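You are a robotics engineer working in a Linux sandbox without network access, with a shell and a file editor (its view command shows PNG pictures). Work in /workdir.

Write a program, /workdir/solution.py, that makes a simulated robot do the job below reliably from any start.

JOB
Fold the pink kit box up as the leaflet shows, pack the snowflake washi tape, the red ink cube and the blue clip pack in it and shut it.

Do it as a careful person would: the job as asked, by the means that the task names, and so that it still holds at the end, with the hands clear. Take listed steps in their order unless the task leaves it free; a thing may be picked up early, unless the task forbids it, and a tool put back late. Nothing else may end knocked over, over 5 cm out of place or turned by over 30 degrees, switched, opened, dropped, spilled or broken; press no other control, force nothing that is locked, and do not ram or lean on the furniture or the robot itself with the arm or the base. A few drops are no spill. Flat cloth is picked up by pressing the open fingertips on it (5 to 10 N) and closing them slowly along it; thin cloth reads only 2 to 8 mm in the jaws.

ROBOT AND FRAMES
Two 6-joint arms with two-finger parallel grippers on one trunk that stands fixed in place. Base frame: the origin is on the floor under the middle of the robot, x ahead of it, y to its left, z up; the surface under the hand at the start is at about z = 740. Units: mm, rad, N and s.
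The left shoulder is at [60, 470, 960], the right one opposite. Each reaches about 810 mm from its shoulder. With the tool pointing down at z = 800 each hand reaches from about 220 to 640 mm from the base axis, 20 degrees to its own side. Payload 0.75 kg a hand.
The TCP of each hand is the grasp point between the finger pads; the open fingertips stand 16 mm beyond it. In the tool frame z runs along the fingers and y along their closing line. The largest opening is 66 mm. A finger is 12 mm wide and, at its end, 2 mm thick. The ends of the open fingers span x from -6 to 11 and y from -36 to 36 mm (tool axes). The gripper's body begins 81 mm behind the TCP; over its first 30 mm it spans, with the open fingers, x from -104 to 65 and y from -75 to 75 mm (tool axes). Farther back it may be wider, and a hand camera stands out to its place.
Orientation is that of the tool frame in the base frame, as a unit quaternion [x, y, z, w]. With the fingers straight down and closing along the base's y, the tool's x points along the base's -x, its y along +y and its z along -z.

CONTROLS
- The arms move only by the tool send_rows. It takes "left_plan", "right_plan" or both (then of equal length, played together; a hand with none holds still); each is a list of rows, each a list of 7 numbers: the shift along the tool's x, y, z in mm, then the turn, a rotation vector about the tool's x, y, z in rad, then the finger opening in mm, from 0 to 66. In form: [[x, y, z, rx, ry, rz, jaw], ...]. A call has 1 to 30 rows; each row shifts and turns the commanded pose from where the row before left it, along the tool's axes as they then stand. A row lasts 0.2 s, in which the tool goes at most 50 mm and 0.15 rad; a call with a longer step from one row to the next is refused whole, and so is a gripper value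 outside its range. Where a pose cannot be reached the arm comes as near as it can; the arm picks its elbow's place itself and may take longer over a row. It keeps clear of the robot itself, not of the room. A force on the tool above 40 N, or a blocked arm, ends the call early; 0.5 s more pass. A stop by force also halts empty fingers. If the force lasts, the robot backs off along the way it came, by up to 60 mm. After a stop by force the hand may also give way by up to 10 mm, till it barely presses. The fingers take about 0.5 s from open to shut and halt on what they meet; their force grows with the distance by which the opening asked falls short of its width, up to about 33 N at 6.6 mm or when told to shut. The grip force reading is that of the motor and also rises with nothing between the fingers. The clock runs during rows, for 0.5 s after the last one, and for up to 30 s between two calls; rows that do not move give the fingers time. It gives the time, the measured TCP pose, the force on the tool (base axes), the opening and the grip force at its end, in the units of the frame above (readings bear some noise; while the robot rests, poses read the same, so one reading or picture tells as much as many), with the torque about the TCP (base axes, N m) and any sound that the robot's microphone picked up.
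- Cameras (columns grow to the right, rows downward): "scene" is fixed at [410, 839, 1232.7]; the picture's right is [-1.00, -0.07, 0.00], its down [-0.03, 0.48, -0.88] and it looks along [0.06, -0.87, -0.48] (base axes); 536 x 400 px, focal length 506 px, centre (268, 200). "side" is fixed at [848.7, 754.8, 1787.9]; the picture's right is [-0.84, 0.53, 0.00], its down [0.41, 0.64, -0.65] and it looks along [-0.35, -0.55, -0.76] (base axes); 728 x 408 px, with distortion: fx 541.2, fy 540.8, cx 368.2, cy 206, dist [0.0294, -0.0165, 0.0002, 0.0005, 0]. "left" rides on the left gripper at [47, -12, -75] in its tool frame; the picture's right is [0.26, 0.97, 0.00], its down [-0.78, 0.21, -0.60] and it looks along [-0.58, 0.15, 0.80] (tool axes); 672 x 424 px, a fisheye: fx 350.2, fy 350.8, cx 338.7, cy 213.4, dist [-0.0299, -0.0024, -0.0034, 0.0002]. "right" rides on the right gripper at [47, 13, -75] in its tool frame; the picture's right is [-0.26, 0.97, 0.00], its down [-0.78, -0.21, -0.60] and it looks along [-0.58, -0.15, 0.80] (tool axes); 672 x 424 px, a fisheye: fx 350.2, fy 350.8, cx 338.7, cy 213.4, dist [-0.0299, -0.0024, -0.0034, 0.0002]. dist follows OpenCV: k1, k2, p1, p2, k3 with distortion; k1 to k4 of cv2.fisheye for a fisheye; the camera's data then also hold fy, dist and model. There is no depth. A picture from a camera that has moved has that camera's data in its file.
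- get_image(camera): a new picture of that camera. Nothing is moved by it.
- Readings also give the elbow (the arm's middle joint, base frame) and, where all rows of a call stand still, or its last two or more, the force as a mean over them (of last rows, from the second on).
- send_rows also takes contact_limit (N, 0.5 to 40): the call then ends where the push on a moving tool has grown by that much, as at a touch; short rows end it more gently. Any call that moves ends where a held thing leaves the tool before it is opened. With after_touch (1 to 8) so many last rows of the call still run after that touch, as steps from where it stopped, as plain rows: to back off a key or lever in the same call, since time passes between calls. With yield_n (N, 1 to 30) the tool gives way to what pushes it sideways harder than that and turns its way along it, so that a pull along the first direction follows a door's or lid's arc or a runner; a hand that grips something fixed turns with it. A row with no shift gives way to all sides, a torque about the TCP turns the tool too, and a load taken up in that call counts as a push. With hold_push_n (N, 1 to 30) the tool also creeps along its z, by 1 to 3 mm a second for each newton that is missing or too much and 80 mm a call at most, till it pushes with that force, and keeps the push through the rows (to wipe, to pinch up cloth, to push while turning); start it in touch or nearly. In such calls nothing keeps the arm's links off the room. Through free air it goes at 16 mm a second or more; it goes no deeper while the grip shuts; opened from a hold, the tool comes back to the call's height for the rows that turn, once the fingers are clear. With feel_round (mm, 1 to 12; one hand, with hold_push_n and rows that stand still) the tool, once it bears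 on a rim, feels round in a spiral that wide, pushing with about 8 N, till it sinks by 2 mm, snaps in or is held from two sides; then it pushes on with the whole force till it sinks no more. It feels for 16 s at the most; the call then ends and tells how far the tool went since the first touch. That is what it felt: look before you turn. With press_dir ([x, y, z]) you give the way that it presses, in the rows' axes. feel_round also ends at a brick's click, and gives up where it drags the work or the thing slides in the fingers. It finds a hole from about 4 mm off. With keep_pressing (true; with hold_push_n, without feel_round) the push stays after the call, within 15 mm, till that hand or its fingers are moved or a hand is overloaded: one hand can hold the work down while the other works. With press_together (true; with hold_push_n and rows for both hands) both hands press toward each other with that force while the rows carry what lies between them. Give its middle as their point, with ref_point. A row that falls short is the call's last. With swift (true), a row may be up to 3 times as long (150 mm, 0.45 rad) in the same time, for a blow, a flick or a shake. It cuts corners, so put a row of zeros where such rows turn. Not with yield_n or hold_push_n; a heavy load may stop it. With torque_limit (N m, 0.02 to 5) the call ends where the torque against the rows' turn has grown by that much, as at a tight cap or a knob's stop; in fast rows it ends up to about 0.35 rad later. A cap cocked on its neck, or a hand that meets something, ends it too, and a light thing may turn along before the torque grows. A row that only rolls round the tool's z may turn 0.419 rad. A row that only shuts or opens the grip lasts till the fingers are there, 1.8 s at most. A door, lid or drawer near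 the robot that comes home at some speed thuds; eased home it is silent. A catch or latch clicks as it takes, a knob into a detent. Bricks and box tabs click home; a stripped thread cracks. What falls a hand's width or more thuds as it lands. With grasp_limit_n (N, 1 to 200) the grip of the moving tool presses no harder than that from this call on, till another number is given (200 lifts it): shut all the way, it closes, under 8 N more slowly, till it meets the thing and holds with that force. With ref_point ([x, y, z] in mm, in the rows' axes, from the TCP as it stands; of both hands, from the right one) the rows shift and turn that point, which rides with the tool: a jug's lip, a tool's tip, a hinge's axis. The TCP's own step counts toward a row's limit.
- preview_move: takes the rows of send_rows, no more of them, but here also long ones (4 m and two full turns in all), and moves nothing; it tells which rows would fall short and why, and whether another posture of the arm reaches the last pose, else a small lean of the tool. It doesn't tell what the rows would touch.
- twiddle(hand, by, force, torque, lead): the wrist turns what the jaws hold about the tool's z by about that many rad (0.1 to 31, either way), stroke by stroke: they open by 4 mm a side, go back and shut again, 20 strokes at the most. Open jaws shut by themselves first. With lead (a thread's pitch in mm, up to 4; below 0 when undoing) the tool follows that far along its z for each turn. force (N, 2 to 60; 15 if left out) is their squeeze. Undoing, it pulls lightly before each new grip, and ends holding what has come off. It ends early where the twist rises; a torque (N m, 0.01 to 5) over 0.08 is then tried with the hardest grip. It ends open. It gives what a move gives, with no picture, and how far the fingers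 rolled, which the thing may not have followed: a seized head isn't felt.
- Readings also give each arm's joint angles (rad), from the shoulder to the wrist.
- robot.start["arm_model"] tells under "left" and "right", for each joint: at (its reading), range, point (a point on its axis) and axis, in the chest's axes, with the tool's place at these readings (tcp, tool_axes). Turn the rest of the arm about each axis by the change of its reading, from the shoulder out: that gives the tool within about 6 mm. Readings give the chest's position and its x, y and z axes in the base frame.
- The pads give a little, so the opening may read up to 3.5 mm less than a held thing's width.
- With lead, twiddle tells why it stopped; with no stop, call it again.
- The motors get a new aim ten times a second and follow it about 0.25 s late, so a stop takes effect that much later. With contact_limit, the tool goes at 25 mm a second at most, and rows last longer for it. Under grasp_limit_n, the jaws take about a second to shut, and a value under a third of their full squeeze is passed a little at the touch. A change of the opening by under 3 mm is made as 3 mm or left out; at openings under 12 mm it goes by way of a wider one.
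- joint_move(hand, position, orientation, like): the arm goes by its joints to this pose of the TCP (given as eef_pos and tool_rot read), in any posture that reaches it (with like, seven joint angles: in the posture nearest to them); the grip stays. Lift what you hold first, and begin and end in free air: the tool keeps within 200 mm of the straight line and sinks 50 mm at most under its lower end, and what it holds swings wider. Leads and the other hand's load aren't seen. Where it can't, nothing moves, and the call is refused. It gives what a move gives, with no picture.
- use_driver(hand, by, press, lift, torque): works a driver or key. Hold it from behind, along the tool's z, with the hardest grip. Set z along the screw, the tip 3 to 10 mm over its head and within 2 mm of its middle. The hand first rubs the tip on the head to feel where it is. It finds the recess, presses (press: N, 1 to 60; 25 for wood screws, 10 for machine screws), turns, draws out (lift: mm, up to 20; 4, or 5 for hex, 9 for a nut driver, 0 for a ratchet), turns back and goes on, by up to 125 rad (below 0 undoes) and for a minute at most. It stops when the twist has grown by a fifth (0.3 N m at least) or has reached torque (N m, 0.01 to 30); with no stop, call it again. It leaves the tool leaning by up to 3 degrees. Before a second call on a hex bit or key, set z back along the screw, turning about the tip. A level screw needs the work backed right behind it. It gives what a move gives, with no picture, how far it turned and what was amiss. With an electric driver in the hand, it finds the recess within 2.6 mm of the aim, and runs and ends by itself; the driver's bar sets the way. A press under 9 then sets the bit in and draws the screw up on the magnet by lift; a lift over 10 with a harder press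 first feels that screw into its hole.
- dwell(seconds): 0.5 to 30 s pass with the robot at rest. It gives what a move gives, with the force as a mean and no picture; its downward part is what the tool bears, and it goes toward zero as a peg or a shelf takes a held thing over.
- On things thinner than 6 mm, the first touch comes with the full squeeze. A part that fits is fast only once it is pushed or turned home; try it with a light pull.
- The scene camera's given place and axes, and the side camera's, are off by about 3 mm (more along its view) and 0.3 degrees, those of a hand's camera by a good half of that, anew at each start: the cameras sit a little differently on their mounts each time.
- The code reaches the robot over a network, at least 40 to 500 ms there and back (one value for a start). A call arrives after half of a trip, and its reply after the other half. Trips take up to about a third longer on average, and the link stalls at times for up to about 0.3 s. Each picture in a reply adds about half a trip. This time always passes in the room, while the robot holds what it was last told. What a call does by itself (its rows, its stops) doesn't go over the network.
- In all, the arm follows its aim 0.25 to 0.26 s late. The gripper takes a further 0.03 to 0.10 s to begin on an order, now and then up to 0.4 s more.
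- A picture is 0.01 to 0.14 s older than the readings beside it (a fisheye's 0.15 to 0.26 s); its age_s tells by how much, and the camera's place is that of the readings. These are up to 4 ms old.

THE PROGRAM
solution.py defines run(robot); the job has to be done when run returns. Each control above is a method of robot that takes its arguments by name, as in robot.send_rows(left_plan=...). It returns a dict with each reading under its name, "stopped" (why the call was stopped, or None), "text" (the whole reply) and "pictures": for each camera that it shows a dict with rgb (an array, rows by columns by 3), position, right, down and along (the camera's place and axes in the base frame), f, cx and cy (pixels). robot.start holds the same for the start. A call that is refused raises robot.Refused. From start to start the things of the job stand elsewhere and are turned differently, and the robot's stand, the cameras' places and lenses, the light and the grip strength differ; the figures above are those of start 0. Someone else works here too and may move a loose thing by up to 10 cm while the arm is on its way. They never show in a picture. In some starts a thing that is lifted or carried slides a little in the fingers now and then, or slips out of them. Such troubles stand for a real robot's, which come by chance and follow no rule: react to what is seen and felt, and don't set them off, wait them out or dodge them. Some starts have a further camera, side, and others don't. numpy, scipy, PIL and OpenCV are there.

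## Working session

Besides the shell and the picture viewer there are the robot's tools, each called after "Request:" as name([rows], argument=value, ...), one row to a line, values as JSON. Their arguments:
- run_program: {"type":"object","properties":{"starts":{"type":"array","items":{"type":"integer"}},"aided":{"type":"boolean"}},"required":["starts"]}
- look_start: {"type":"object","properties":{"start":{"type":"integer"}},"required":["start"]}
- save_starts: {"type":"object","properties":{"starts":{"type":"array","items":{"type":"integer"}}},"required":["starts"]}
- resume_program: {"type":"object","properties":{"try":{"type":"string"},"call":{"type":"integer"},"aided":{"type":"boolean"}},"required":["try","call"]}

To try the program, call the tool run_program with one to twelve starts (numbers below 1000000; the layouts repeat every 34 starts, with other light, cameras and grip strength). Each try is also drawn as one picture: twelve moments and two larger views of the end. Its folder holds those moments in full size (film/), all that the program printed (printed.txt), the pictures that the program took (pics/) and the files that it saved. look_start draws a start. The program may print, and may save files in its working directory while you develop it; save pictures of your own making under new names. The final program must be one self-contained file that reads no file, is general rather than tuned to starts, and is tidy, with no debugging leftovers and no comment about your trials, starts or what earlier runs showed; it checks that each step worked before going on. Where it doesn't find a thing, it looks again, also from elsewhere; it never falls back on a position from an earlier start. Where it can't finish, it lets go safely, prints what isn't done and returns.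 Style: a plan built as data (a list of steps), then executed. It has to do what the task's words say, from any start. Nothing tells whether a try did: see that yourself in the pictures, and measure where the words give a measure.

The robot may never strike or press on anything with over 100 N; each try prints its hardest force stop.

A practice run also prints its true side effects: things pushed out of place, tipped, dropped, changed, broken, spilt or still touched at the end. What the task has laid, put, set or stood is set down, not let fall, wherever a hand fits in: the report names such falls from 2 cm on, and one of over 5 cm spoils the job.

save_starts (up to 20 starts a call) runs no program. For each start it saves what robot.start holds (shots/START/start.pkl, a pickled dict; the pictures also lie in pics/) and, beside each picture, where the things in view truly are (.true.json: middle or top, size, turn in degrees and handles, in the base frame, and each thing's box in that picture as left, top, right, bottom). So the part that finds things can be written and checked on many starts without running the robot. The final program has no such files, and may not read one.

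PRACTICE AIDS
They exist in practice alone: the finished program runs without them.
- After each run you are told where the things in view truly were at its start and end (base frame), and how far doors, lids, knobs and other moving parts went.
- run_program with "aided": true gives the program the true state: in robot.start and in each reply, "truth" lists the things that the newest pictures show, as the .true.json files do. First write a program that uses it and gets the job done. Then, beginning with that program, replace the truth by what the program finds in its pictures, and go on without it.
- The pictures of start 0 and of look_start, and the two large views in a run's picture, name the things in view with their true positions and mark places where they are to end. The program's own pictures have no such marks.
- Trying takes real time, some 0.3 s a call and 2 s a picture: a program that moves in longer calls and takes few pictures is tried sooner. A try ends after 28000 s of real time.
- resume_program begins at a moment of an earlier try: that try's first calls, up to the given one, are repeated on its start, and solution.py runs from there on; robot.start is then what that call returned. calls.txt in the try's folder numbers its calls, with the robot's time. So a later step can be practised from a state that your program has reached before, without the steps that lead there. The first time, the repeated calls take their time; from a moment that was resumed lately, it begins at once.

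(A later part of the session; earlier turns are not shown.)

```bash
cd /workdir; cat src/g_pack.py src/h_plan.py harness.py x0.py
```

```text
# ---------------------------------------------------------------- The goods and their board

STOWAGE = np.array([(-69, -51), (69, 59)])
GRIP_HEIGHT, CARRY_HEIGHT = 6.0, 70.0


class Worker(Folder):
    """What the hands can do with the goods and their board."""

    def __init__(self, robot):
        super().__init__(robot)
        self.board_home = None

    def get_ready(self):
        """Brings the arms to known poses, finds the box, and learns the arms' offsets by looking at it."""
        for hand in ("right", "left"):
            self.jump(hand, PARKED[hand])
        self.find_box(reach=330)
        self.calibrate_arms()
        self.farthest = max(card_points(self.belief.frames()), key=lambda point: point[0])

    def calibrate_arms(self):
        for hand in HANDS:
            self.calibrate(hand)

    def riding(self):
        """The goods that lie on the board."""
        return [name for name in GOODS if name in self.things and self.floor_under(self.things[name]) > TABLE + CARD]

    def note(self, name, place):
        for good in self.riding() if name == BOARD else ():
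            self.things[good] = self.things[good] + (place - self.things[BOARD]) * [1, 1, 0]
        self.things[name] = place

    def spot(self, view, name, span):
        """Looks in a view for a thing round its last known place, and notes where it is if it shows well."""
        place, size = self.things.get(name, np.array([400.0, -100.0, 0.0])), 2 if name == BOARD else 1
        for span, step in ((span if name in self.things else 400, 4 * size), (24 * size, size)):
            floor = TABLE if name == BOARD else self.floor_under(place)
            place, score = match_thing(view, THINGS[name], floor, place, span, step)
        seen = score > (0.33 if view.camera in HANDS else 0.2)
        self.quality = score
        if seen:
            self.note(name, place)
        return seen

    def look_over(self, name, target, distance, lean):
        """Looks for a thing from above a point with the right hand's camera."""
        self.go("left", PARKED["left"])
        view = self.take_view("right", np.array([*target[:2], TABLE]), distance, (lean, lean + 18))
        seen = view is not None and self.spot(view, name, 160)
        for other in GOODS if seen and name == BOARD else ():
            if other not in self.packed:
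                self.spot(view, other, 80)
        return seen

    def locate(self, name):
        """Finds a thing: near its last known place, else where the fixed cameras show it, else all over the table."""
        distance = 260 if name == BOARD else 150
        near_by = lambda: any(self.look_over(name, self.things[name], distance, lean) for lean in (0, 25))
        if name in self.things and near_by():
            return
        self.park()
        if any(self.spot(self.picture(camera), name, 400) and near_by() for camera in self.fixed_cameras):
            return
        last = self.things.pop(name, None)
        for target in [self.at(0, 0, 0), (400, -100), (400, -320), (300, -200), (500, -200), (400, 80)]:
            if self.look_over(name, target, 260, 10) and near_by():
                return
        if last is not None:
            self.things[name] = last
        raise Trouble(f"the {name} is not to be seen")

    def locate_all(self):
        """Finds the board and the goods that are still to be packed."""
        self.locate(BOARD)
        for name in GOODS:
            if name not in self.things and name not in self.packed:
                self.locate(name)

    def board_outline(self, place):
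        return THINGS[BOARD].outline(place, TABLE)

    def bare_board_under(self, way):
        """Looks from just above a pose whether the fingertips would land on bare board."""
        self.go("right", way.moved(-80 * way.R[:, 2], jaw=WIDE))
        view = self.picture("right")
        pixels = view.project(way.p + np.mgrid[-9:10:3, -9:10:3, :1].T[0])
        return view.sample(THINGS[BOARD].tint(*view.ratios).astype(np.float32), pixels).mean() > 0.7

    def slide_board(self, shift):
        """Presses on a free part of the board near its middle and slides it with all that lies on it."""
        place, riding = self.things[BOARD], self.riding()
        spots = np.array([(x, y, 0) for x in np.linspace(-42, 42, 7) for y in np.linspace(-60, 60, 9)]) @ rz(place[2]).T
        spots += [*place[:2], TABLE + THINGS[BOARD].size[2]]
        free = np.min([-THINGS[name].margin(self.things[name], spots) for name in riding] + [np.full(len(spots), 28)], 0)
        start = spots[(free - np.linalg.norm(spots[:, :2] - place[:2], axis=1) / 8).argmax()]
        spare, path = self.plan_drag("right", start, start + [*shift, 0], 19, riding)
        if spare < -12:
            raise Trouble("there is no room to slide the board")
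        if self.bare_board_under(path[0]):
            self.drag("right", path)
            self.note(BOARD, place + [*shift, 0])
        self.locate(BOARD)

    def clear_board(self):
        """Slides the board out of the room that folding takes."""
        self.locate_all()
        if self.board_home is None:
            self.board_home = self.things[BOARD].copy()
        for _ in range(5):
            beyond = self.board_outline(self.things[BOARD])[:, 1].max() - BOARD_LINE
            if beyond < -4:
                return
            self.slide_board([0, -beyond - 18])
        raise Trouble("the board would not slide aside")

    def push_box_clear(self):
        """Pushes the shut box by its front wall till it is out of the board's way."""
        for _ in range(4):
            short = self.board_outline(self.board_home)[:, 1].max() + 10 - card_points(self.belief.frames())[:, 1].min()
            if short < 0:
                return
            crease, shift = Crease("back wall").placed(self.belief.frames()), (short + 12) * np.array([0.0, 1.0, 0.0])
            ways = [replace(crease.from_front(self.at(0, -72, 24), pitch=pitch), jaw=WIDE) for pitch in (34, 42, 52, 62)]
            paths = [[way.moved(share * shift) for share in np.linspace(0, 1, 4)] for way in ways]
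            path = max(paths, key=lambda path: room("right", path, np.zeros((0, 3))))
            self.go("right", path[0].moved(-25 * crease.out + 50 * UP))
            self.move("right", path[0].moved(-25 * crease.out), free=True)
            self.move("right", *path, speed=50)
            self.move("right", path[-1].moved(-25 * crease.out), path[-1].moved(-25 * crease.out + 60 * UP), free=True)
            self.belief.expect_place(self.belief.place + shift, 10)
            if not self.survey("right", self.at(0, -30, 40)):
                self.find_box()
        raise Trouble("the box would not slide out of the board's way")

    def return_board(self):
        self.locate(BOARD)
        for _ in range(5):
            shift = (self.board_home - self.things[BOARD])[:2]
            if np.linalg.norm(shift) < 20:
                return
            self.slide_board(shift)
        raise Trouble("the board would not slide back")

    def stowed(self, name):
        outline = self.in_box_frame(THINGS[name].outline(self.things[name], 0))
        return ((outline > STOWAGE[0]) & (outline < STOWAGE[1])).all()

    def gripping(self, place, floor, tilt, jaw):
        """The fingers astride a good, closing along the first axis of its place."""
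        R = tool_axes(-UP, rz(place[2])[:, 0]) @ ry(np.radians(tilt))
        return Way(np.array([*place[:2], floor + GRIP_HEIGHT]) + 4 * R[:, 2] * abs(sin(tilt)), R, jaw)

    def over(self, way):
        return way.moved((TABLE + CARRY_HEIGHT - way.p[2]) * UP)

    def setting(self, name, flip, tilt, width):
        return self.gripping(self.slot(name) + [0, 0, (flip - 1) * np.pi / 2], TABLE + CARD, tilt, width + 7)

    def plan_packing(self, name):
        """The turn of the hand on a good, its opening, and its flip and tilt in the box, that leave most room."""
        thing, place, card, plans = THINGS[name], self.things[name], self.card([name]), []
        width = thing.size[0]
        for spin in np.radians(np.arange(0, 360, 30 if thing.round else 90 if width == thing.size[1] else 180)):
            for tilt in (0, -14, 14):
                take = self.gripping(place + [0, 0, spin], self.floor_under(place), tilt, width)
                closing = lambda jaw: [replace(take, jaw=part) for part in np.linspace(width, jaw, 5)]
                spare, jaw = max((min(room("right", closing(jaw), card), 8) + (jaw - width) / 8, jaw)
                                 for jaw in (min(WIDE, width + 26), width + 16, width + 9))
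                for flip in (1, -1):
                    put = self.setting(name, flip, tilt, width)
                    route = [self.over(take).toward(self.over(put), share) for share in np.linspace(0, 1, 6)]
                    rest = min(room("right", [put] + route, card), 8)
                    effort = abs(tilt) / 4 + np.linalg.norm(rotvec(take.R.T @ put.R))
                    plans.append((spare + rest - effort, spin, jaw, flip, tilt))
        spare, *plan = max(plans)
        print('   plan', round(spare), np.round(plan, 1))
        if spare < -25:
            raise Trouble(f"the {name} is out of reach")
        return plan

    def look_at_grip(self, name, way):
        """Looks for a good in the attitude of gripping it, from a little aside, where its top does not glare."""
        self.go("right", self.over(way).moved(16 * UP + 25 * way.R[:, 0], jaw=WIDE))
        if not self.spot(self.picture("right"), name, 48):
            self.locate(name)

    def pick(self, name):
        """Takes a good once a look from just above shows it where it was thought to be."""
        for _ in range(4):
            (spin, jaw, flip, tilt), before = self.plan_packing(name), self.things[name]
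            take = lambda place: self.gripping(place + [0, 0, spin], self.floor_under(place), tilt, jaw)
            self.look_at_grip(name, take(before))
            place = self.things[name]
            period = np.pi / 2 if THINGS[name].size[0] == THINGS[name].size[1] else np.pi
            place[2] -= period * np.round((place[2] - before[2]) / period)
            if np.linalg.norm((place - before)[:2]) < 10 and abs(place[2] - before[2]) < 0.25:
                break
        way = take(place)
        self.go("right", self.over(way))
        self.move("right", way.moved(25 * UP), way.moved(4 * UP), way, speed=60, free=True)
        self.taken_from = way
        del self.things[name]
        self.move("right", *[way.moved(0, jaw=0)] * 6, grasp_limit_n=13)
        self.move("right", self.over(way).moved(0, jaw=0), speed=80)
        return flip, tilt

    def check_load(self, name):
        if self.arms["right"].opening < 12:
            self.things[name], self.taken_from = np.array([*self.arms["right"].aim.p[:2], 0.0]), None
            raise Trouble(f"the {name} is not in the fingers")

    def set_down(self, way):
        """Lowers what the right hand holds onto its support and lets go."""
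        shut = way.moved(0, jaw=0)
        self.move("right", self.over(shut), shut.moved(15 * UP), speed=70)
        self.move("right", shut, speed=25)
        self.move("right", way, way, way, grasp_limit_n=200)
        self.taken_from = None
        self.move("right", way.moved(25 * UP), self.over(way), speed=70)

    def pack(self, name):
        """Moves a good to its slot in the box and looks that it lies clear of where the wings and the flap will go."""
        self.locate_all()
        flip, tilt = self.pick(name)
        put = lambda: self.setting(name, flip, tilt, self.arms["right"].opening + 1)
        self.check_load(name)
        self.move("right", self.over(put()).moved(0, jaw=0), speed=110)
        before, view, (tips, R) = self.belief.place, self.picture("right"), self.arms["right"].pose
        view.hide(tips + np.array([(x, y, z) for x in (-32, 32) for y in (-28, 28) for z in (-18, 10)]) @ R.T)
        self.check_load(name)
        self.belief.loosen_place(3)
        if not (self.belief.update(view) or any(map(self.look, self.fixed_cameras))) or self.off_station(before) > 15:
            raise Trouble("the box is not where it was")
        way = put()
        self.set_down(way)
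        self.things[name] = self.slot(name)
        self.look_at_grip(name, way)
        if not self.stowed(name):
            raise Trouble(f"the {name} does not lie in its slot")
        self.packed.append(name)
        del self.things[name]

    def back_off(self):
        """Sets down what is carried, lets go of the card and takes both hands away."""
        if self.taken_from is not None:
            way = self.arms["right"].aim
            self.move("right", way.moved(max(0.0, TABLE + CARRY_HEIGHT - way.p[2]) * UP))
            self.set_down(self.taken_from)
        for hand in sorted(HANDS, key=lambda hand: -self.arms[hand].aim.push[2]):
            way = self.arms[hand].aim
            if way.p[2] < TABLE + 200:
                jaw = way.jaw if way.push[2] < -5 else max(way.jaw, 26)
                away = unit(UP * 0.5 - way.R[:, 2])
                self.move(hand, *[way.moved(0, jaw=jaw)] * 2, way.moved(20 * away, jaw=jaw), way.moved(70 * away, jaw=jaw), speed=60, free=True)
        self.park()
# ---------------------------------------------------------------- The plan

# Places of the box's base at which both arms have room for a step.
FAR, NEAR, HIGH = np.array([354.0, 14.0, 0.04]), np.array([424.0, 36.0, 0.11]), np.array([338.0, 62.0, 0.03])


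@dataclass
class Step:
    """What to do, where the box has to lie for it, and the folds whose sum must then have reached an angle."""
    what: str
    skill: Callable
    arguments: tuple = ()
    station: np.ndarray = None
    folds: tuple = ()
    least: float = 0.0
    tries: int = 4
    needs: tuple = ()
    guesses: list = None


EARS = ["left back ear", "right back ear", "left front ear", "right front ear"]
FRONT_HOLDS, BACK_HOLDS = [(0, 20), (0, 34), (0, 48)], [(0, 0), (0, -20)]
START_LEFT = Step("start the left side", Worker.start_side, ("left",), FAR, ("left side",), 5, 6)
START_RIGHT = Step("start the right side", Worker.start_side, ("right",), NEAR, ("right side",), 5, 6)
START_FRONT = Step("start the front wall", Worker.start_front_wall, (), FAR, ("front wall",), 4)
START_BACK = Step("start the back wall", Worker.lift_edge, (Crease("back wall"), 209.5, 7, 28, BACK_HOLDS), FAR, ("back wall", "lid"), 3, 6)
LID_FOLDS = (*[Step(f"fold the {wing}", Worker.fold_wing, (wing,), HIGH, (wing,), 85) for wing in WINGS],
             Step("fold the lid flap", Worker.fold_flap, (106,), HIGH, ("lid flap",), 40))
PLAN = [
    Step("find the box", Worker.get_ready),
    Step("slide the board aside", Worker.clear_board),
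    Step("bring the box between the arms", Worker.calibrate_arms, (), FAR),
    START_LEFT,
    START_RIGHT,
    Step("fold the left side up", Worker.fold_up, ("left side", 47.3, 150, [(14, 0), (30, 0), (48, 0)]), NEAR, ("left side",), 70, 5, (START_LEFT,)),
    Step("fold the right side up", Worker.fold_up, ("right side", 47.3, 150, [(-14, 0), (-30, 0), (-48, 0)]), FAR, ("right side",), 70, 5, (START_RIGHT,)),
    *[Step(f"fold the {ear} in", Worker.fold_ear, (ear,), FAR, (ear,), 70) for ear in EARS],
    START_FRONT,
    Step("fold the front wall up", Worker.fold_up, ("front wall", 98.2, 92, FRONT_HOLDS), FAR, ("front wall",), 30, 5, (START_FRONT,)),
    Step("crease the wall top", Worker.crease_wall_top, (), FAR, ("wall top", "inner wall"), 35),
    Step("roll the inner wall over", Worker.roll_over, (), FAR, ("wall top", "inner wall"), 170),
    START_BACK,
    Step("raise the back wall", Worker.fold_up, ("back wall", 209.5, 102, BACK_HOLDS), FAR, ("back wall", "lid"), 38, 5, (START_BACK,)),
    Step("fold the back wall up", Worker.stand_back_wall, (), FAR, ("back wall", "lid"), 65),
    *LID_FOLDS,
    *[Step(f"pack the {name}", Worker.pack, (name,), FAR, tries=6) for name in GOODS],
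    Step("shut the lid", Worker.shut_lid, (), HIGH, ("back wall", "lid"), 170, 5, LID_FOLDS, [SHUT] + SPRUNG),
    Step("push the box out of the board's way", Worker.push_box_clear),
    Step("slide the board back", Worker.return_board),
]


def carry_out(worker, step):
    """Tries a step till it has worked; after trouble the hands back off and the box is looked for anew."""
    folded = lambda: sum(worker.belief.angles[name] for name in step.folds) >= step.least
    guesses = step.guesses or [{name: angle} for name in step.folds[:1] for angle in (0, 30, 60, 85)] or [{}]
    troubled = False
    for attempt in range(step.tries):
        try:
            if troubled:
                worker.back_off()
                worker.find_box(guesses)
                troubled = False
            if step.folds and folded():
                return True
            if not all(carry_out(worker, earlier) for earlier in step.needs):
                return False
            if step.station is not None and worker.off_station(step.station) > (13 if attempt else 22):
                worker.bring_box(step.station)
            step.skill(worker, *step.arguments)
            if folded():
                return True
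        except (Trouble, worker.robot.Refused) as trouble:
            print(f"While trying to {step.what}: {trouble}")
            troubled = True
    return False


def run(robot):
    worker, left = Worker(robot), list(PLAN)
    while left and carry_out(worker, left[0]):
        left.pop(0)
    for _ in range(3):
        try:
            worker.back_off()
            break
        except Trouble as trouble:
            print(f"While taking the hands away: {trouble}")
    print("Not done: " + "; ".join(step.what for step in left) if left else "The box is folded, packed and shut.")

# ================= dev harness
import pickle,os,builtins,traceback,sys as _sys,time as _time
np.set_printoptions(precision=1,suppress=True,linewidth=200)
_LOG=open('log.txt','a')
def print(*a,**k):
    builtins.print(*a,**k,file=_LOG,flush=True)
    if a and str(a[0]).startswith(('Not done','The box is')): builtins.print(str(a[0])[:70])
def _short(n): return 'flap' if n=='lid flap' else 'lid' if n=='lid' else ''.join(w[0] for w in n.split())
LAST={};TN={'washi tape':'snowflake washi tape','ink cube':'red ink cube','clip pack':'blue clip pack','board':'goods board'}
class Spy:
    def __init__(s,robot,n=0): s.r=robot;s.start=robot.start;s.Refused=robot.Refused;s.n=n;s.T={};s.t=0;s.note(robot.start)
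    def note(s,r):
        s.t=r.get('t',s.t);s.last=r
        for t in r.get('truth',[]): s.T[t['name'].replace('pink kit box ','')]=t
    def __getattr__(s,name):
        f=getattr(s.r,name)
        def g(**k):
            s.n+=1;r=f(**k);s.note(r)
            extra=[l for l in r['text'].split('\n') if not l.startswith(('left_','right_','t:','chest','truth'))and l.strip()]
            if name!='get_image' and (r['stopped'] or any(w in ' '.join(extra) for w in('short','ound','click','commanded','heard'))): print('   !',s.n,' | '.join(e for e in extra if 'joints allow' not in e)[:230])
            return r
        return g
def show(body,tag,hand=None):
    s=body.robot;b=s.T.get('pink kit box');B=body.belief;o=f"{s.n} {tag}"
    if b: o+=f" {b['centre'][0]:.0f},{b['centre'][1]:.0f},{b['yaw']:.0f} "+(f"z{b['centre'][2]-741:.0f} t{b['tilt']} " if b['centre'][2]>742.5 else '')+' '.join(f"{_short(n)}={t['now']:.0f}" for n,t in s.T.items() if 'now' in t and abs(t['now']-LAST.get(n,0))>0.9)
    LAST.update({n:t['now'] for n,t in s.T.items() if 'now' in t and abs(t['now']-LAST.get(n,0))>0.9})
    if hand:
        a=body.arms[hand];R=rz(B.place[2]);f=lambda v:','.join(f'{x:.0f}' for x in v);o+=f" |@{f(R.T@(a.pose[0]-[*B.place[:2],740]))} e {f(R.T@(a.pose[0]-a.aim.p))} F {f(R.T@a.force)} o{a.opening}"
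    print(o)
def overlay(v,frames,span=4):
    im=v.rgb.copy();i,p,_,_=visible_edges(frames,v.eye)
    for u in v.project(p):
        if abs(u).max()<2000: cv2.circle(im,tuple((u*8).astype(int)),7,(0,0,255),-1,cv2.LINE_AA,3)
    i,p,m,g,n=v.card_edges(frames,span)
    for u,mm in zip(v.project(p),m): cv2.circle(im,tuple((u*8).astype(int)),8,(0,200,0) if abs(mm)<1.5 else (255,120,0),-1,cv2.LINE_AA,3)
    return im
_update=Belief.update;SPY=[None]
def _upd(B,view,guesses=({},)):
    pre=(B.x.copy(),B.P.copy());ok=_update(B,view,guesses);s=SPY[0];n=s.n;tag=f'{n:04d}_{view.camera}'
    bad=' '.join(f"{_short(k)}={a:.0f}"+(f"/{s.T[k]['now']:.0f}" if k in s.T else '') for k,a in B.angles.items() if (abs(a-s.T[k]['now'])>(1.5 if 'wing' in k else 4.5) if k in s.T else abs(a)>3))
    pic=dict(view.data);pic['rgb']=cv2.imencode('.png',view.rgb)[1]
    if not ok or any(abs(a-s.T[k]['now'])>8 for k,a in B.angles.items() if k in s.T) or B.quality[0]<0.68*B.quality[1]:
        pickle.dump(dict(camera=view.camera,pic=pic,x=pre[0],P=pre[1],mounts=B.mounts,guesses=guesses,T=dict(s.T)),open(f'look_{tag}.pkl','wb'))
    cv2.imwrite(f'ov_{tag}.jpg',overlay(view,B.frames())[...,::-1])
    b=s.T.get('pink kit box');e=np.array([*(B.place[:2]-b['centre'][:2]),np.degrees(wrap(B.place[2]-np.radians(b['yaw'])))]) if b else B.place*[1,1,57.3]
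    print(f"   look {n} {view.camera} {'ok' if ok else 'FAIL'} {B.quality[0]}/{B.quality[1]} s{B.surprise:.0f} {e} {bad}");return ok
Belief.update=_upd
_spot=Worker.spot
def _sp(b,view,name,span):
    ok=_spot(b,view,name,span);t=b.robot.T.get(TN[name]);p=b.things.get(name)
    e=np.array([*(p[:2]-t['centre'][:2]),np.degrees(p[2])-t.get('yaw',0)]) if t and ok else p
    if ok:
        im=view.rgb.copy();fl=TABLE if name==BOARD else b.floor_under(p)
        for z in(fl,fl+THINGS[name].size[2]): cv2.polylines(im,[np.clip(view.project(THINGS[name].outline(p,z)),-999,2000).round().astype(np.int32)],True,(255,255,0))
        cv2.imwrite(f'ov_{b.robot.n:04d}_{name.split()[-1]}.jpg',im[...,::-1])
    print(f"   spot {b.robot.n} {view.camera} {name} {'ok' if ok else 'FAIL'} {b.quality:.2f} {e}",t and [round(c) for c in t['centre']]);return ok
Worker.spot=_sp
def save(body,tag):
    A={h:{k:(vars(v) if k=='aim' else v) for k,v in vars(a).items() if k!='belief'} for h,a in body.arms.items()}
    rest={k:v for k,v in vars(body).items() if k not in('robot','belief','arms','taken_from')}
    pickle.dump(dict(B=vars(body.belief),A=A,rest=rest,n=body.robot.n,T=body.robot.T),open(f'ck_{tag}.pkl','wb'))
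def begin(robot,ck=None):
    if not ck:
        SPY[0]=Spy(robot);return _Worker(SPY[0])
    d=pickle.load(open(ck,'rb'));b=_Worker.__new__(_Worker);b.things={};b.taken_from=None;b.wing_folds={};b.packed=[];vars(b).update(d['rest']);SPY[0]=b.robot=Spy(robot,d['n']);b.robot.T={**d['T'],**b.robot.T}
    b.belief=Belief.__new__(Belief);vars(b.belief).update(d['B']);b.arms={}
    for h,v in d['A'].items():
        a=b.arms[h]=Arm.__new__(Arm);a.in_doubt=False;vars(a).update(v);a.aim=Way(**v['aim']);a.belief=b.belief
    return b
_play=Body.play;QUIET={'touch_down','let_up'}
def _pl(b,steps,free=False,**o):
    f=_sys._getframe(1)
    while f.f_code.co_name in('move','play','_pl','together','rise'): f=f.f_back
    try: _play(b,steps,free,**o)
    finally:
        if not free and f.f_code.co_name not in QUIET: show(b,f"{f.f_code.co_name[:9]}:{f.f_lineno} {list(steps)[0][0]}",list(steps)[0])
Body.play=_pl
_carry=carry_out;_Worker=Worker;_run=run;_ALL=list(PLAN);_T0=_time.time()
def carry_out(b,step):
    if _sys._getframe(1).f_code.co_name!='run': return _carry(b,step)
    i=next(k for k,s in enumerate(_ALL) if s is step);save(b,i);print(f'== {i} {step.what}: call {b.robot.n} t {b.robot.t:.0f} real {_time.time()-_T0:.0f}')
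    ok=_carry(b,step);show(b,'-> '+('done' if ok else 'FAILED'))
    if step is PLAN[-1]: save(b,i+1)
    return ok
def drive(robot,first=0,last=99,ck=None,prepare=None):
    global Worker
    b=begin(robot,ck);PLAN[:]=_ALL[first:last];Worker=lambda robot:b
    if prepare: prepare(b)
    try: _run(robot)
    except Exception: print(traceback.format_exc());builtins.print(traceback.format_exc()[-400:])
    print(f'== end: call {b.robot.n} t {b.robot.t:.0f} real {_time.time()-_T0:.0f}',' '.join(f"{_short(n)}={t['now']:.0f}" for n,t in b.robot.T.items() if 'now' in t))
def run(robot): drive(robot)
```

Request:
run_program(starts=[23,24,25,26,27,28,30,31,32,17], aided=true)

```text
start 23: the program ran to its end; ended at 1904 s after 827 calls; force stops 0; side effects: none; picture: runs/052_start23/film.png
truly, at the start (base frame, mm): pink kit box middle [341.0, 197.0, 741.0], turned -97.0 degrees; snowflake washi tape middle [387.0, -29.0, 757.0], turned -2.0 degrees; pink kit box inside top [343.0, 197.0, 743.0], turned -97.0 degrees; red ink cube middle [370.0, -106.0, 757.0], turned 166.0 degrees; blue clip pack middle [330.0, -174.0, 757.0], turned 152.0 degrees; pink kit box left side middle [354.0, 296.0, 741.0], turned to -0.0 degrees (shut 90.0, open 0.0); pink kit box left back ear middle [443.0, 284.0, 741.0], turned to 0.0 degrees (shut 90.0, open 0.0); pink kit box back wall middle [431.0, 185.0, 741.0], turned to -0.0 degrees (shut 90.0, open 0.0); pink kit box left front ear middle [263.0, 308.0, 741.0], turned to -0.0 degrees (shut 90.0, open 0.0); pink kit box front wall middle [252.0, 209.0, 741.0], turned to -0.0 degrees (shut 90.0, open 0.0); pink kit box left lid wing middle [529.0, 262.0, 741.0], turned to 0.0 degrees (shut 90.0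, open 0.0); pink kit box wall top middle [225.0, 212.0, 741.0], turned to -0.0 degrees (shut 90.0, open 0.0); pink kit box lid middle [515.0, 174.0, 741.0], turned to -0.0 degrees (shut 90.0, open 0.0); pink kit box right side middle [328.0, 98.0, 741.0], turned to -0.0 degrees (shut 90.0, open 0.0); goods board middle [363.0, -103.0, 744.0], turned 158.0 degrees; pink kit box inner wall middle [199.0, 216.0, 741.0], turned to 0.0 degrees (shut 90.0, open 0.0)
truly, at the end (base frame, mm): pink kit box middle [344.0, 125.0, 741.0], turned 1.0 degrees; snowflake washi tape middle [309.0, 124.0, 752.0], turned 3.0 degrees; pink kit box inside top [344.0, 127.0, 743.0], turned 1.0 degrees; red ink cube middle [366.0, 158.0, 752.0], turned -177.0 degrees; blue clip pack middle [366.0, 113.0, 752.0], turned -179.0 degrees; pink kit box back wall middle [343.0, 193.0, 765.0], turned to 87.3 degrees (shut 90.0, open 0.0); pink kit box left back ear middle [293.0, 188.0, 765.0], turned to 89.4 degrees (shut 90.0, open 0.0); pink kit box lid middle [344.0, 133.0, 788.0], turned to 92.8 degrees (shut 90.0, open 0.0); pink kit box left lid wing middle [272.0, 129.0, 771.0], turned to 90.7 degrees (shut 90.0, open 0.0); pink kit box left side middle [267.0, 124.0, 765.0], turned to 89.6 degrees (shut 90.0, open 0.0); pink kit box right lid wing middle [415.0, 131.0, 771.0], turned to 91.5 degrees (shut 90.0, open 0.0); pink kit box right side middle [421.0, 127.0, 765.0], turned to 89.6 degrees (shut 90.0, open 0.0); pink kit box wall top middle [345.0, 62.0, 788.0], turned to 92.6 degrees (shut 90.0, open 0.0); goods board middle [359.0, -101.0, 744.0], turned 163.0 degrees; pink kit box lid flap middle [345.0, 70.0, 769.0], turned to 86.7 degrees (shut 90.0, open 0.0); pink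 kit box inner wall middle [345.0, 66.0, 765.0], turned to 86.5 degrees (shut 90.0, open 0.0)
truly, parts that move: pink kit box left side turns from 90 (shut) to 0 (open) degrees: -0 at the start, -0 to 142.8 on the way, 89.6 at the end; pink kit box left back ear turns from 90 (shut) to 0 (open) degrees: 0 at the start, -18.6 to 145.6 on the way, 89.4 at the end; pink kit box back wall turns from 90 (shut) to 0 (open) degrees: -0 at the start, -2.6 to 90.6 on the way, 87.3 at the end; pink kit box left front ear turns from 90 (shut) to 0 (open) degrees: -0 at the start, -18.6 to 146.2 on the way, 89.6 at the end; pink kit box front wall turns from 90 (shut) to 0 (open) degrees: -0 at the start, -0.9 to 91.2 on the way, 89.4 at the end; pink kit box left lid wing turns from 90 (shut) to 0 (open) degrees: 0 at the start, 0 to 154.6 on the way, 90.7 at the end; pink kit box wall top turns from 90 (shut) to 0 (open) degrees: -0 at the start, -1.2 to 97.5 on the way, 92.6 at the end; pink kit box lid turns from 90 (shut) to 0 (open) degrees: -0 at the start, -0.1 to 92.8 on the way, 92.8 at the end
The box is folded, packed and shut.

start 24: the program ran to its end; ended at 1764 s after 802 calls; force stops 0; side effects: none; picture: runs/052_start24/film.png
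truly, at the start (base frame, mm): pink kit box middle [441.0, 134.0, 741.0], turned 0.0 degrees; snowflake washi tape middle [414.0, -112.0, 757.0], turned 18.0 degrees; pink kit box inside top [441.0, 136.0, 743.0], turned 0.0 degrees; red ink cube middle [424.0, -191.0, 757.0], turned -174.0 degrees; blue clip pack middle [409.0, -268.0, 757.0], turned 172.0 degrees; goods board middle [416.0, -191.0, 744.0], turned 178.0 degrees; pink kit box left side middle [340.0, 134.0, 741.0], turned to -0.0 degrees (shut 90.0, open 0.0); pink kit box left front ear middle [340.0, 42.0, 741.0], turned to -0.0 degrees (shut 90.0, open 0.0); pink kit box front wall middle [440.0, 44.0, 741.0], turned to -0.0 degrees (shut 90.0, open 0.0); pink kit box wall top middle [440.0, 17.0, 741.0], turned to -0.0 degrees (shut 90.0, open 0.0); pink kit box left back ear middle [341.0, 224.0, 741.0], turned to 0.0 degrees (shut 90.0, open 0.0); pink kit box inner wall middle [440.0, -9.0, 741.0], turned to 0.0 degrees (shut 90.0, open 0.0); pink kit box back wall middle [441.0, 225.0, 741.0], turned to -0.0 degrees (shut 90.0, open 0.0); pink kit box right side middle [541.0, 134.0, 741.0], turned to -0.0 degrees (shut 90.0, open 0.0); pink kit box right front ear middle [540.0, 42.0, 741.0], turned to -0.0 degrees (shut 90.0, open 0.0); pink kit box left lid wing middle [351.0, 313.0, 741.0], turned to 0.0 degrees (shut 90.0, open 0.0)
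truly, at the end (base frame, mm): pink kit box middle [338.0, 55.0, 741.0], turned 2.0 degrees; snowflake washi tape middle [306.0, 57.0, 752.0], turned -65.0 degrees; pink kit box inside top [338.0, 57.0, 743.0], turned 2.0 degrees; red ink cube middle [359.0, 88.0, 752.0], turned -178.0 degrees; blue clip pack middle [363.0, 44.0, 752.0], turned -179.0 degrees; goods board middle [409.0, -196.0, 744.0], turned -176.0 degrees; pink kit box back wall middle [336.0, 123.0, 765.0], turned to 87.3 degrees (shut 90.0, open 0.0); pink kit box left back ear middle [286.0, 117.0, 765.0], turned to 89.4 degrees (shut 90.0, open 0.0); pink kit box right back ear middle [386.0, 120.0, 765.0], turned to 89.4 degrees (shut 90.0, open 0.0); pink kit box lid middle [338.0, 62.0, 788.0], turned to 92.7 degrees (shut 90.0, open 0.0); pink kit box left lid wing middle [266.0, 57.0, 771.0], turned to 89.2 degrees (shut 90.0, open 0.0); pink kit box left side middle [261.0, 52.0, 765.0], turned to 89.3 degrees (shut 90.0, open 0.0); pink kit box right lid wing middle [409.0, 61.0, 771.0], turned to 91.6 degrees (shut 90.0, open 0.0); pink kit box right side middle [415.0, 57.0, 765.0], turned to 89.3 degrees (shut 90.0, open 0.0); pink kit box wall top middle [340.0, -9.0, 789.0], turned to 87.3 degrees (shut 90.0, open 0.0)
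truly, parts that move: pink kit box left side turns from 90 (shut) to 0 (open) degrees: -0 at the start, -0 to 142.9 on the way, 89.3 at the end; pink kit box left front ear turns from 90 (shut) to 0 (open) degrees: -0 at the start, -18.9 to 145.8 on the way, 89.6 at the end; pink kit box front wall turns from 90 (shut) to 0 (open) degrees: -0 at the start, -2.2 to 91.2 on the way, 89.4 at the end; pink kit box wall top turns from 90 (shut) to 0 (open) degrees: -0 at the start, -1 to 91.3 on the way, 87.3 at the end; pink kit box left back ear turns from 90 (shut) to 0 (open) degrees: 0 at the start, -18.9 to 145.7 on the way, 89.4 at the end; pink kit box inner wall turns from 90 (shut) to 0 (open) degrees: 0 at the start, -0.5 to 106 on the way, 91.9 at the end; pink kit box back wall turns from 90 (shut) to 0 (open) degrees: -0 at the start, -1.3 to 90.6 on the way, 87.3 at the end; pink kit box right side turns from 90 (shut) to 0 (open) degrees: -0 at the start, -0 to 138.2 on the way, 89.3 at the end
The box is folded, packed and shut.

start 25: the program ran to its end; ended at 1874 s after 804 calls; force stops 1, the hardest at 41 N; side effects: kb clips was dropped, not set down; blue clip pack was let fall 6 cm into its place; picture: runs/052_start25/film.png
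truly, at the start (base frame, mm): pink kit box middle [371.0, 280.0, 741.0], turned -90.0 degrees; snowflake washi tape middle [373.0, -144.0, 757.0], turned -164.0 degrees; pink kit box inside top [373.0, 280.0, 743.0], turned -90.0 degrees; red ink cube middle [366.0, -65.0, 757.0], turned 4.0 degrees; blue clip pack middle [384.0, 11.0, 757.0], turned -10.0 degrees; goods board middle [374.0, -66.0, 744.0], turned -4.0 degrees; pink kit box right front ear middle [280.0, 179.0, 741.0], turned to -0.0 degrees (shut 90.0, open 0.0); pink kit box right side middle [372.0, 180.0, 741.0], turned to -0.0 degrees (shut 90.0, open 0.0); pink kit box front wall middle [281.0, 279.0, 741.0], turned to -0.0 degrees (shut 90.0, open 0.0); pink kit box wall top middle [254.0, 279.0, 741.0], turned to -0.0 degrees (shut 90.0, open 0.0); pink kit box inner wall middle [228.0, 279.0, 741.0], turned to 0.0 degrees (shut 90.0, open 0.0); pink kit box right back ear middle [462.0, 181.0, 741.0], turned to 0.0 degrees (shut 90.0, open 0.0); pink kit box back wall middle [462.0, 281.0, 741.0], turned to -0.0 degrees (shut 90.0, open 0.0); pink kit box left front ear middle [278.0, 379.0, 741.0], turned to -0.0 degrees (shut 90.0, open 0.0); pink kit box left side middle [371.0, 380.0, 741.0], turned to -0.0 degrees (shut 90.0, open 0.0); pink kit box right lid wing middle [550.0, 192.0, 741.0], turned to 0.0 degrees (shut 90.0, open 0.0)
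truly, at the end (base frame, mm): pink kit box middle [332.0, 151.0, 741.0], turned 2.0 degrees; snowflake washi tape middle [304.0, 152.0, 752.0], turned -167.0 degrees; pink kit box inside top [332.0, 153.0, 743.0], turned 2.0 degrees; red ink cube middle [359.0, 179.0, 752.0], turned 3.0 degrees; blue clip pack middle [354.0, 141.0, 752.0], turned 3.0 degrees; pink kit box back wall middle [330.0, 219.0, 765.0], turned to 87.2 degrees (shut 90.0, open 0.0); pink kit box left back ear middle [280.0, 213.0, 765.0], turned to 89.4 degrees (shut 90.0, open 0.0); pink kit box right back ear middle [380.0, 216.0, 765.0], turned to 89.4 degrees (shut 90.0, open 0.0); pink kit box lid middle [332.0, 158.0, 789.0], turned to 92.0 degrees (shut 90.0, open 0.0); pink kit box left lid wing middle [260.0, 153.0, 772.0], turned to 90.3 degrees (shut 90.0, open 0.0); pink kit box left side middle [255.0, 149.0, 765.0], turned to 89.5 degrees (shut 90.0, open 0.0); pink kit box right lid wing middle [403.0, 157.0, 772.0], turned to 91.3 degrees (shut 90.0, open 0.0); pink kit box right side middle [409.0, 153.0, 765.0], turned to 89.5 degrees (shut 90.0, open 0.0); pink kit box wall top middle [334.0, 88.0, 788.0], turned to 91.3 degrees (shut 90.0, open 0.0); pink kit box lid flap middle [334.0, 96.0, 771.0], turned to 87.4 degrees (shut 90.0, open 0.0); pink kit box front wall middle [334.0, 84.0, 765.0], turned to 89.4 degrees (shut 90.0, open 0.0)
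truly, parts that move: pink kit box right front ear turns from 90 (shut) to 0 (open) degrees: -0 at the start, -9.4 to 146.2 on the way, 89.6 at the end; pink kit box right side turns from 90 (shut) to 0 (open) degrees: -0 at the start, -0 to 139 on the way, 89.5 at the end; pink kit box front wall turns from 90 (shut) to 0 (open) degrees: -0 at the start, -3.9 to 90.9 on the way, 89.4 at the end; pink kit box wall top turns from 90 (shut) to 0 (open) degrees: -0 at the start, -0.8 to 96.1 on the way, 91.3 at the end; pink kit box inner wall turns from 90 (shut) to 0 (open) degrees: 0 at the start, -0.4 to 107.6 on the way, 87.9 at the end; pink kit box right back ear turns from 90 (shut) to 0 (open) degrees: 0 at the start, -9.4 to 146.3 on the way, 89.4 at the end; pink kit box back wall turns from 90 (shut) to 0 (open) degrees: -0 at the start, -6.3 to 90.6 on the way, 87.2 at the end; pink kit box left front ear turns from 90 (shut) to 0 (open) degrees: -0 at the start, -25.1 to 145.9 on the way, 89.6 at the end
The box is folded, packed and shut.

start 26: the program ran to its end; ended at 1746 s after 806 calls; force stops 0; side effects: none; picture: runs/052_start26/film.png
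truly, at the start (base frame, mm): pink kit box middle [446.0, 233.0, 741.0], turned 32.0 degrees; snowflake washi tape middle [331.0, -217.0, 757.0], turned -151.0 degrees; pink kit box inside top [445.0, 235.0, 743.0], turned 32.0 degrees; red ink cube middle [306.0, -142.0, 757.0], turned 17.0 degrees; blue clip pack middle [306.0, -63.0, 757.0], turned 3.0 degrees; goods board middle [314.0, -141.0, 744.0], turned 9.0 degrees; pink kit box left front ear middle [411.0, 102.0, 741.0], turned to -0.0 degrees (shut 90.0, open 0.0); pink kit box left back ear middle [313.0, 256.0, 741.0], turned to 0.0 degrees (shut 90.0, open 0.0); pink kit box left side middle [361.0, 180.0, 741.0], turned to -0.0 degrees (shut 90.0, open 0.0); pink kit box back wall middle [398.0, 310.0, 741.0], turned to -0.0 degrees (shut 90.0, open 0.0); pink kit box left lid wing middle [275.0, 336.0, 741.0], turned to 0.0 degrees (shut 90.0, open 0.0); pink kit box lid middle [352.0, 381.0, 741.0], turned to -0.0 degrees (shut 90.0, open 0.0); pink kit box inner wall middle [523.0, 112.0, 741.0], turned to 0.0 degrees (shut 90.0, open 0.0); pink kit box wall top middle [509.0, 134.0, 741.0], turned to -0.0 degrees (shut 90.0, open 0.0); pink kit box front wall middle [494.0, 157.0, 741.0], turned to -0.0 degrees (shut 90.0, open 0.0); pink kit box right back ear middle [482.0, 363.0, 741.0], turned to 0.0 degrees (shut 90.0, open 0.0)
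truly, at the end (base frame, mm): pink kit box middle [339.0, 87.0, 741.0], turned 1.0 degrees; snowflake washi tape middle [305.0, 87.0, 752.0], turned -85.0 degrees; pink kit box inside top [339.0, 88.0, 743.0], turned 1.0 degrees; red ink cube middle [359.0, 120.0, 752.0], turned 2.0 degrees; blue clip pack middle [367.0, 71.0, 752.0], turned 0.0 degrees; pink kit box back wall middle [338.0, 154.0, 765.0], turned to 87.5 degrees (shut 90.0, open 0.0); pink kit box left back ear middle [288.0, 149.0, 765.0], turned to 89.4 degrees (shut 90.0, open 0.0); pink kit box right back ear middle [388.0, 151.0, 765.0], turned to 89.4 degrees (shut 90.0, open 0.0); goods board middle [311.0, -144.0, 744.0], turned 2.0 degrees; pink kit box lid middle [339.0, 94.0, 786.0], turned to 95.1 degrees (shut 90.0, open 0.0); pink kit box left lid wing middle [267.0, 90.0, 768.0], turned to 89.6 degrees (shut 90.0, open 0.0); pink kit box left side middle [263.0, 85.0, 765.0], turned to 89.7 degrees (shut 90.0, open 0.0); pink kit box right lid wing middle [411.0, 93.0, 768.0], turned to 89.4 degrees (shut 90.0, open 0.0); pink kit box right side middle [416.0, 89.0, 765.0], turned to 89.7 degrees (shut 90.0, open 0.0); pink kit box wall top middle [341.0, 23.0, 788.0], turned to 91.2 degrees (shut 90.0, open 0.0); pink kit box lid flap middle [341.0, 31.0, 764.0], turned to 84.5 degrees (shut 90.0, open 0.0)
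truly, parts that move: pink kit box left front ear turns from 90 (shut) to 0 (open) degrees: -0 at the start, -13.7 to 145.6 on the way, 89.6 at the end; pink kit box left back ear turns from 90 (shut) to 0 (open) degrees: 0 at the start, -13.7 to 145.9 on the way, 89.4 at the end; pink kit box left side turns from 90 (shut) to 0 (open) degrees: -0 at the start, -0 to 141 on the way, 89.7 at the end; pink kit box back wall turns from 90 (shut) to 0 (open) degrees: -0 at the start, -2.7 to 90.6 on the way, 87.5 at the end; pink kit box left lid wing turns from 90 (shut) to 0 (open) degrees: 0 at the start, 0 to 154.9 on the way, 89.6 at the end; pink kit box lid turns from 90 (shut) to 0 (open) degrees: -0 at the start, -0 to 95.2 on the way, 95.1 at the end; pink kit box inner wall turns from 90 (shut) to 0 (open) degrees: 0 at the start, -0.7 to 110.1 on the way, 87.9 at the end; pink kit box wall top turns from 90 (shut) to 0 (open) degrees: -0 at the start, -1.1 to 97.3 on the way, 91.2 at the end
The box is folded, packed and shut.

start 27: the program ran to its end; ended at 1607 s after 752 calls; force stops 0; side effects: none; picture: runs/052_start27/film.png
truly, at the start (base frame, mm): pink kit box middle [465.0, 80.0, 741.0], turned 15.0 degrees; snowflake washi tape middle [496.0, -184.0, 757.0], turned -63.0 degrees; pink kit box inside top [464.0, 82.0, 743.0], turned 15.0 degrees; red ink cube middle [420.0, -205.0, 757.0], turned 105.0 degrees; blue clip pack middle [341.0, -202.0, 757.0], turned 91.0 degrees; pink kit box left back ear middle [345.0, 140.0, 741.0], turned to 0.0 degrees (shut 90.0, open 0.0); pink kit box left side middle [368.0, 54.0, 741.0], turned to -0.0 degrees (shut 90.0, open 0.0); pink kit box left lid wing middle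 [332.0, 228.0, 741.0], turned to 0.0 degrees (shut 90.0, open 0.0); pink kit box back wall middle [441.0, 167.0, 741.0], turned to -0.0 degrees (shut 90.0, open 0.0); goods board middle [419.0, -198.0, 744.0], turned 97.0 degrees; pink kit box lid middle [419.0, 249.0, 741.0], turned to -0.0 degrees (shut 90.0, open 0.0); pink kit box left front ear middle [393.0, -35.0, 741.0], turned to -0.0 degrees (shut 90.0, open 0.0); pink kit box front wall middle [489.0, -7.0, 741.0], turned to -0.0 degrees (shut 90.0, open 0.0); pink kit box right back ear middle [538.0, 193.0, 741.0], turned to 0.0 degrees (shut 90.0, open 0.0); pink kit box lid flap middle [398.0, 327.0, 741.0], turned to 0.0 degrees (shut 90.0, open 0.0); pink kit box wall top middle [496.0, -33.0, 741.0], turned to -0.0 degrees (shut 90.0, open 0.0)
truly, at the end (base frame, mm): pink kit box middle [343.0, 53.0, 741.0], turned 1.0 degrees; pink kit box inside top [343.0, 55.0, 743.0], turned 1.0 degrees; red ink cube middle [363.0, 83.0, 752.0], turned 91.0 degrees; goods board middle [414.0, -200.0, 744.0], turned 95.0 degrees; pink kit box back wall middle [342.0, 121.0, 765.0], turned to 87.2 degrees (shut 90.0, open 0.0); pink kit box lid middle [343.0, 60.0, 789.0], turned to 92.1 degrees (shut 90.0, open 0.0); pink kit box left lid wing middle [271.0, 56.0, 772.0], turned to 89.7 degrees (shut 90.0, open 0.0); pink kit box left side middle [266.0, 52.0, 765.0], turned to 89.5 degrees (shut 90.0, open 0.0); pink kit box right lid wing middle [414.0, 58.0, 772.0], turned to 90.7 degrees (shut 90.0, open 0.0); pink kit box right side middle [419.0, 54.0, 765.0], turned to 89.5 degrees (shut 90.0, open 0.0); pink kit box wall top middle [343.0, -11.0, 788.0], turned to 92.0 degrees (shut 90.0, open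 0.0)
truly, parts that move: pink kit box left back ear turns from 90 (shut) to 0 (open) degrees: 0 at the start, -19.3 to 145.4 on the way, 89.4 at the end; pink kit box left side turns from 90 (shut) to 0 (open) degrees: -0 at the start, -0 to 143.1 on the way, 89.5 at the end; pink kit box left lid wing turns from 90 (shut) to 0 (open) degrees: 0 at the start, -1.4 to 154.4 on the way, 89.7 at the end; pink kit box back wall turns from 90 (shut) to 0 (open) degrees: -0 at the start, -1.4 to 90.6 on the way, 87.2 at the end; pink kit box lid turns from 90 (shut) to 0 (open) degrees: -0 at the start, -0.1 to 92.1 on the way, 92.1 at the end; pink kit box left front ear turns from 90 (shut) to 0 (open) degrees: -0 at the start, -19.4 to 145.2 on the way, 89.6 at the end; pink kit box front wall turns from 90 (shut) to 0 (open) degrees: -0 at the start, -4.7 to 91.1 on the way, 89.4 at the end; pink kit box right back ear turns from 90 (shut) to 0 (open) degrees: 0 at the start, -9.2 to 146.2 on the way, 89.4 at the end
The box is folded, packed and shut.

start 28: the program ran to its end; ended at 1920 s after 797 calls; force stops 0; side effects: none; picture: runs/052_start28/film.png
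truly, at the start (base frame, mm): pink kit box middle [410.0, 116.0, 741.0], turned -32.0 degrees; snowflake washi tape middle [294.0, -209.0, 757.0], turned 138.0 degrees; pink kit box inside top [411.0, 117.0, 743.0], turned -32.0 degrees; red ink cube middle [357.0, -161.0, 757.0], turned -54.0 degrees; blue clip pack middle [431.0, -135.0, 757.0], turned -68.0 degrees; pink kit box left side middle [325.0, 168.0, 741.0], turned to -0.0 degrees (shut 90.0, open 0.0); pink kit box left front ear middle [277.0, 90.0, 741.0], turned to -0.0 degrees (shut 90.0, open 0.0); pink kit box front wall middle [363.0, 39.0, 741.0], turned to -0.0 degrees (shut 90.0, open 0.0); goods board middle [361.0, -168.0, 744.0], turned -62.0 degrees; pink kit box wall top middle [349.0, 16.0, 741.0], turned to -0.0 degrees (shut 90.0, open 0.0); pink kit box inner wall middle [335.0, -6.0, 741.0], turned to 0.0 degrees (shut 90.0, open 0.0); pink kit box left back ear middle [373.0, 245.0, 741.0], turned to 0.0 degrees (shut 90.0, open 0.0); pink kit box back wall middle [458.0, 192.0, 741.0], turned to -0.0 degrees (shut 90.0, open 0.0); pink kit box right side middle [496.0, 63.0, 741.0], turned to -0.0 degrees (shut 90.0, open 0.0); pink kit box right front ear middle [447.0, -16.0, 741.0], turned to -0.0 degrees (shut 90.0, open 0.0); pink kit box right back ear middle [543.0, 139.0, 741.0], turned to 0.0 degrees (shut 90.0, open 0.0)
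truly, at the end (base frame, mm): pink kit box middle [342.0, 57.0, 741.0], turned 1.0 degrees; snowflake washi tape middle [307.0, 59.0, 752.0], turned 137.0 degrees; pink kit box inside top [342.0, 59.0, 743.0], turned 1.0 degrees; red ink cube middle [363.0, 86.0, 752.0], turned -88.0 degrees; blue clip pack middle [364.0, 44.0, 752.0], turned 2.0 degrees; goods board middle [358.0, -165.0, 744.0], turned -62.0 degrees; pink kit box back wall middle [341.0, 125.0, 765.0], turned to 87.4 degrees (shut 90.0, open 0.0); pink kit box left back ear middle [290.0, 120.0, 765.0], turned to 89.4 degrees (shut 90.0, open 0.0); pink kit box right back ear middle [391.0, 122.0, 765.0], turned to 89.4 degrees (shut 90.0, open 0.0); pink kit box lid middle [342.0, 64.0, 787.0], turned to 93.8 degrees (shut 90.0, open 0.0); pink kit box left lid wing middle [269.0, 60.0, 770.0], turned to 87.7 degrees (shut 90.0, open 0.0); pink kit box left side middle [265.0, 56.0, 765.0], turned to 89.4 degrees (shut 90.0, open 0.0); pink kit box right lid wing middle [414.0, 64.0, 770.0], turned to 90.9 degrees (shut 90.0, open 0.0); pink kit box right side middle [419.0, 59.0, 765.0], turned to 89.4 degrees (shut 90.0, open 0.0); pink kit box wall top middle [343.0, -6.0, 789.0], turned to 88.5 degrees (shut 90.0, open 0.0)
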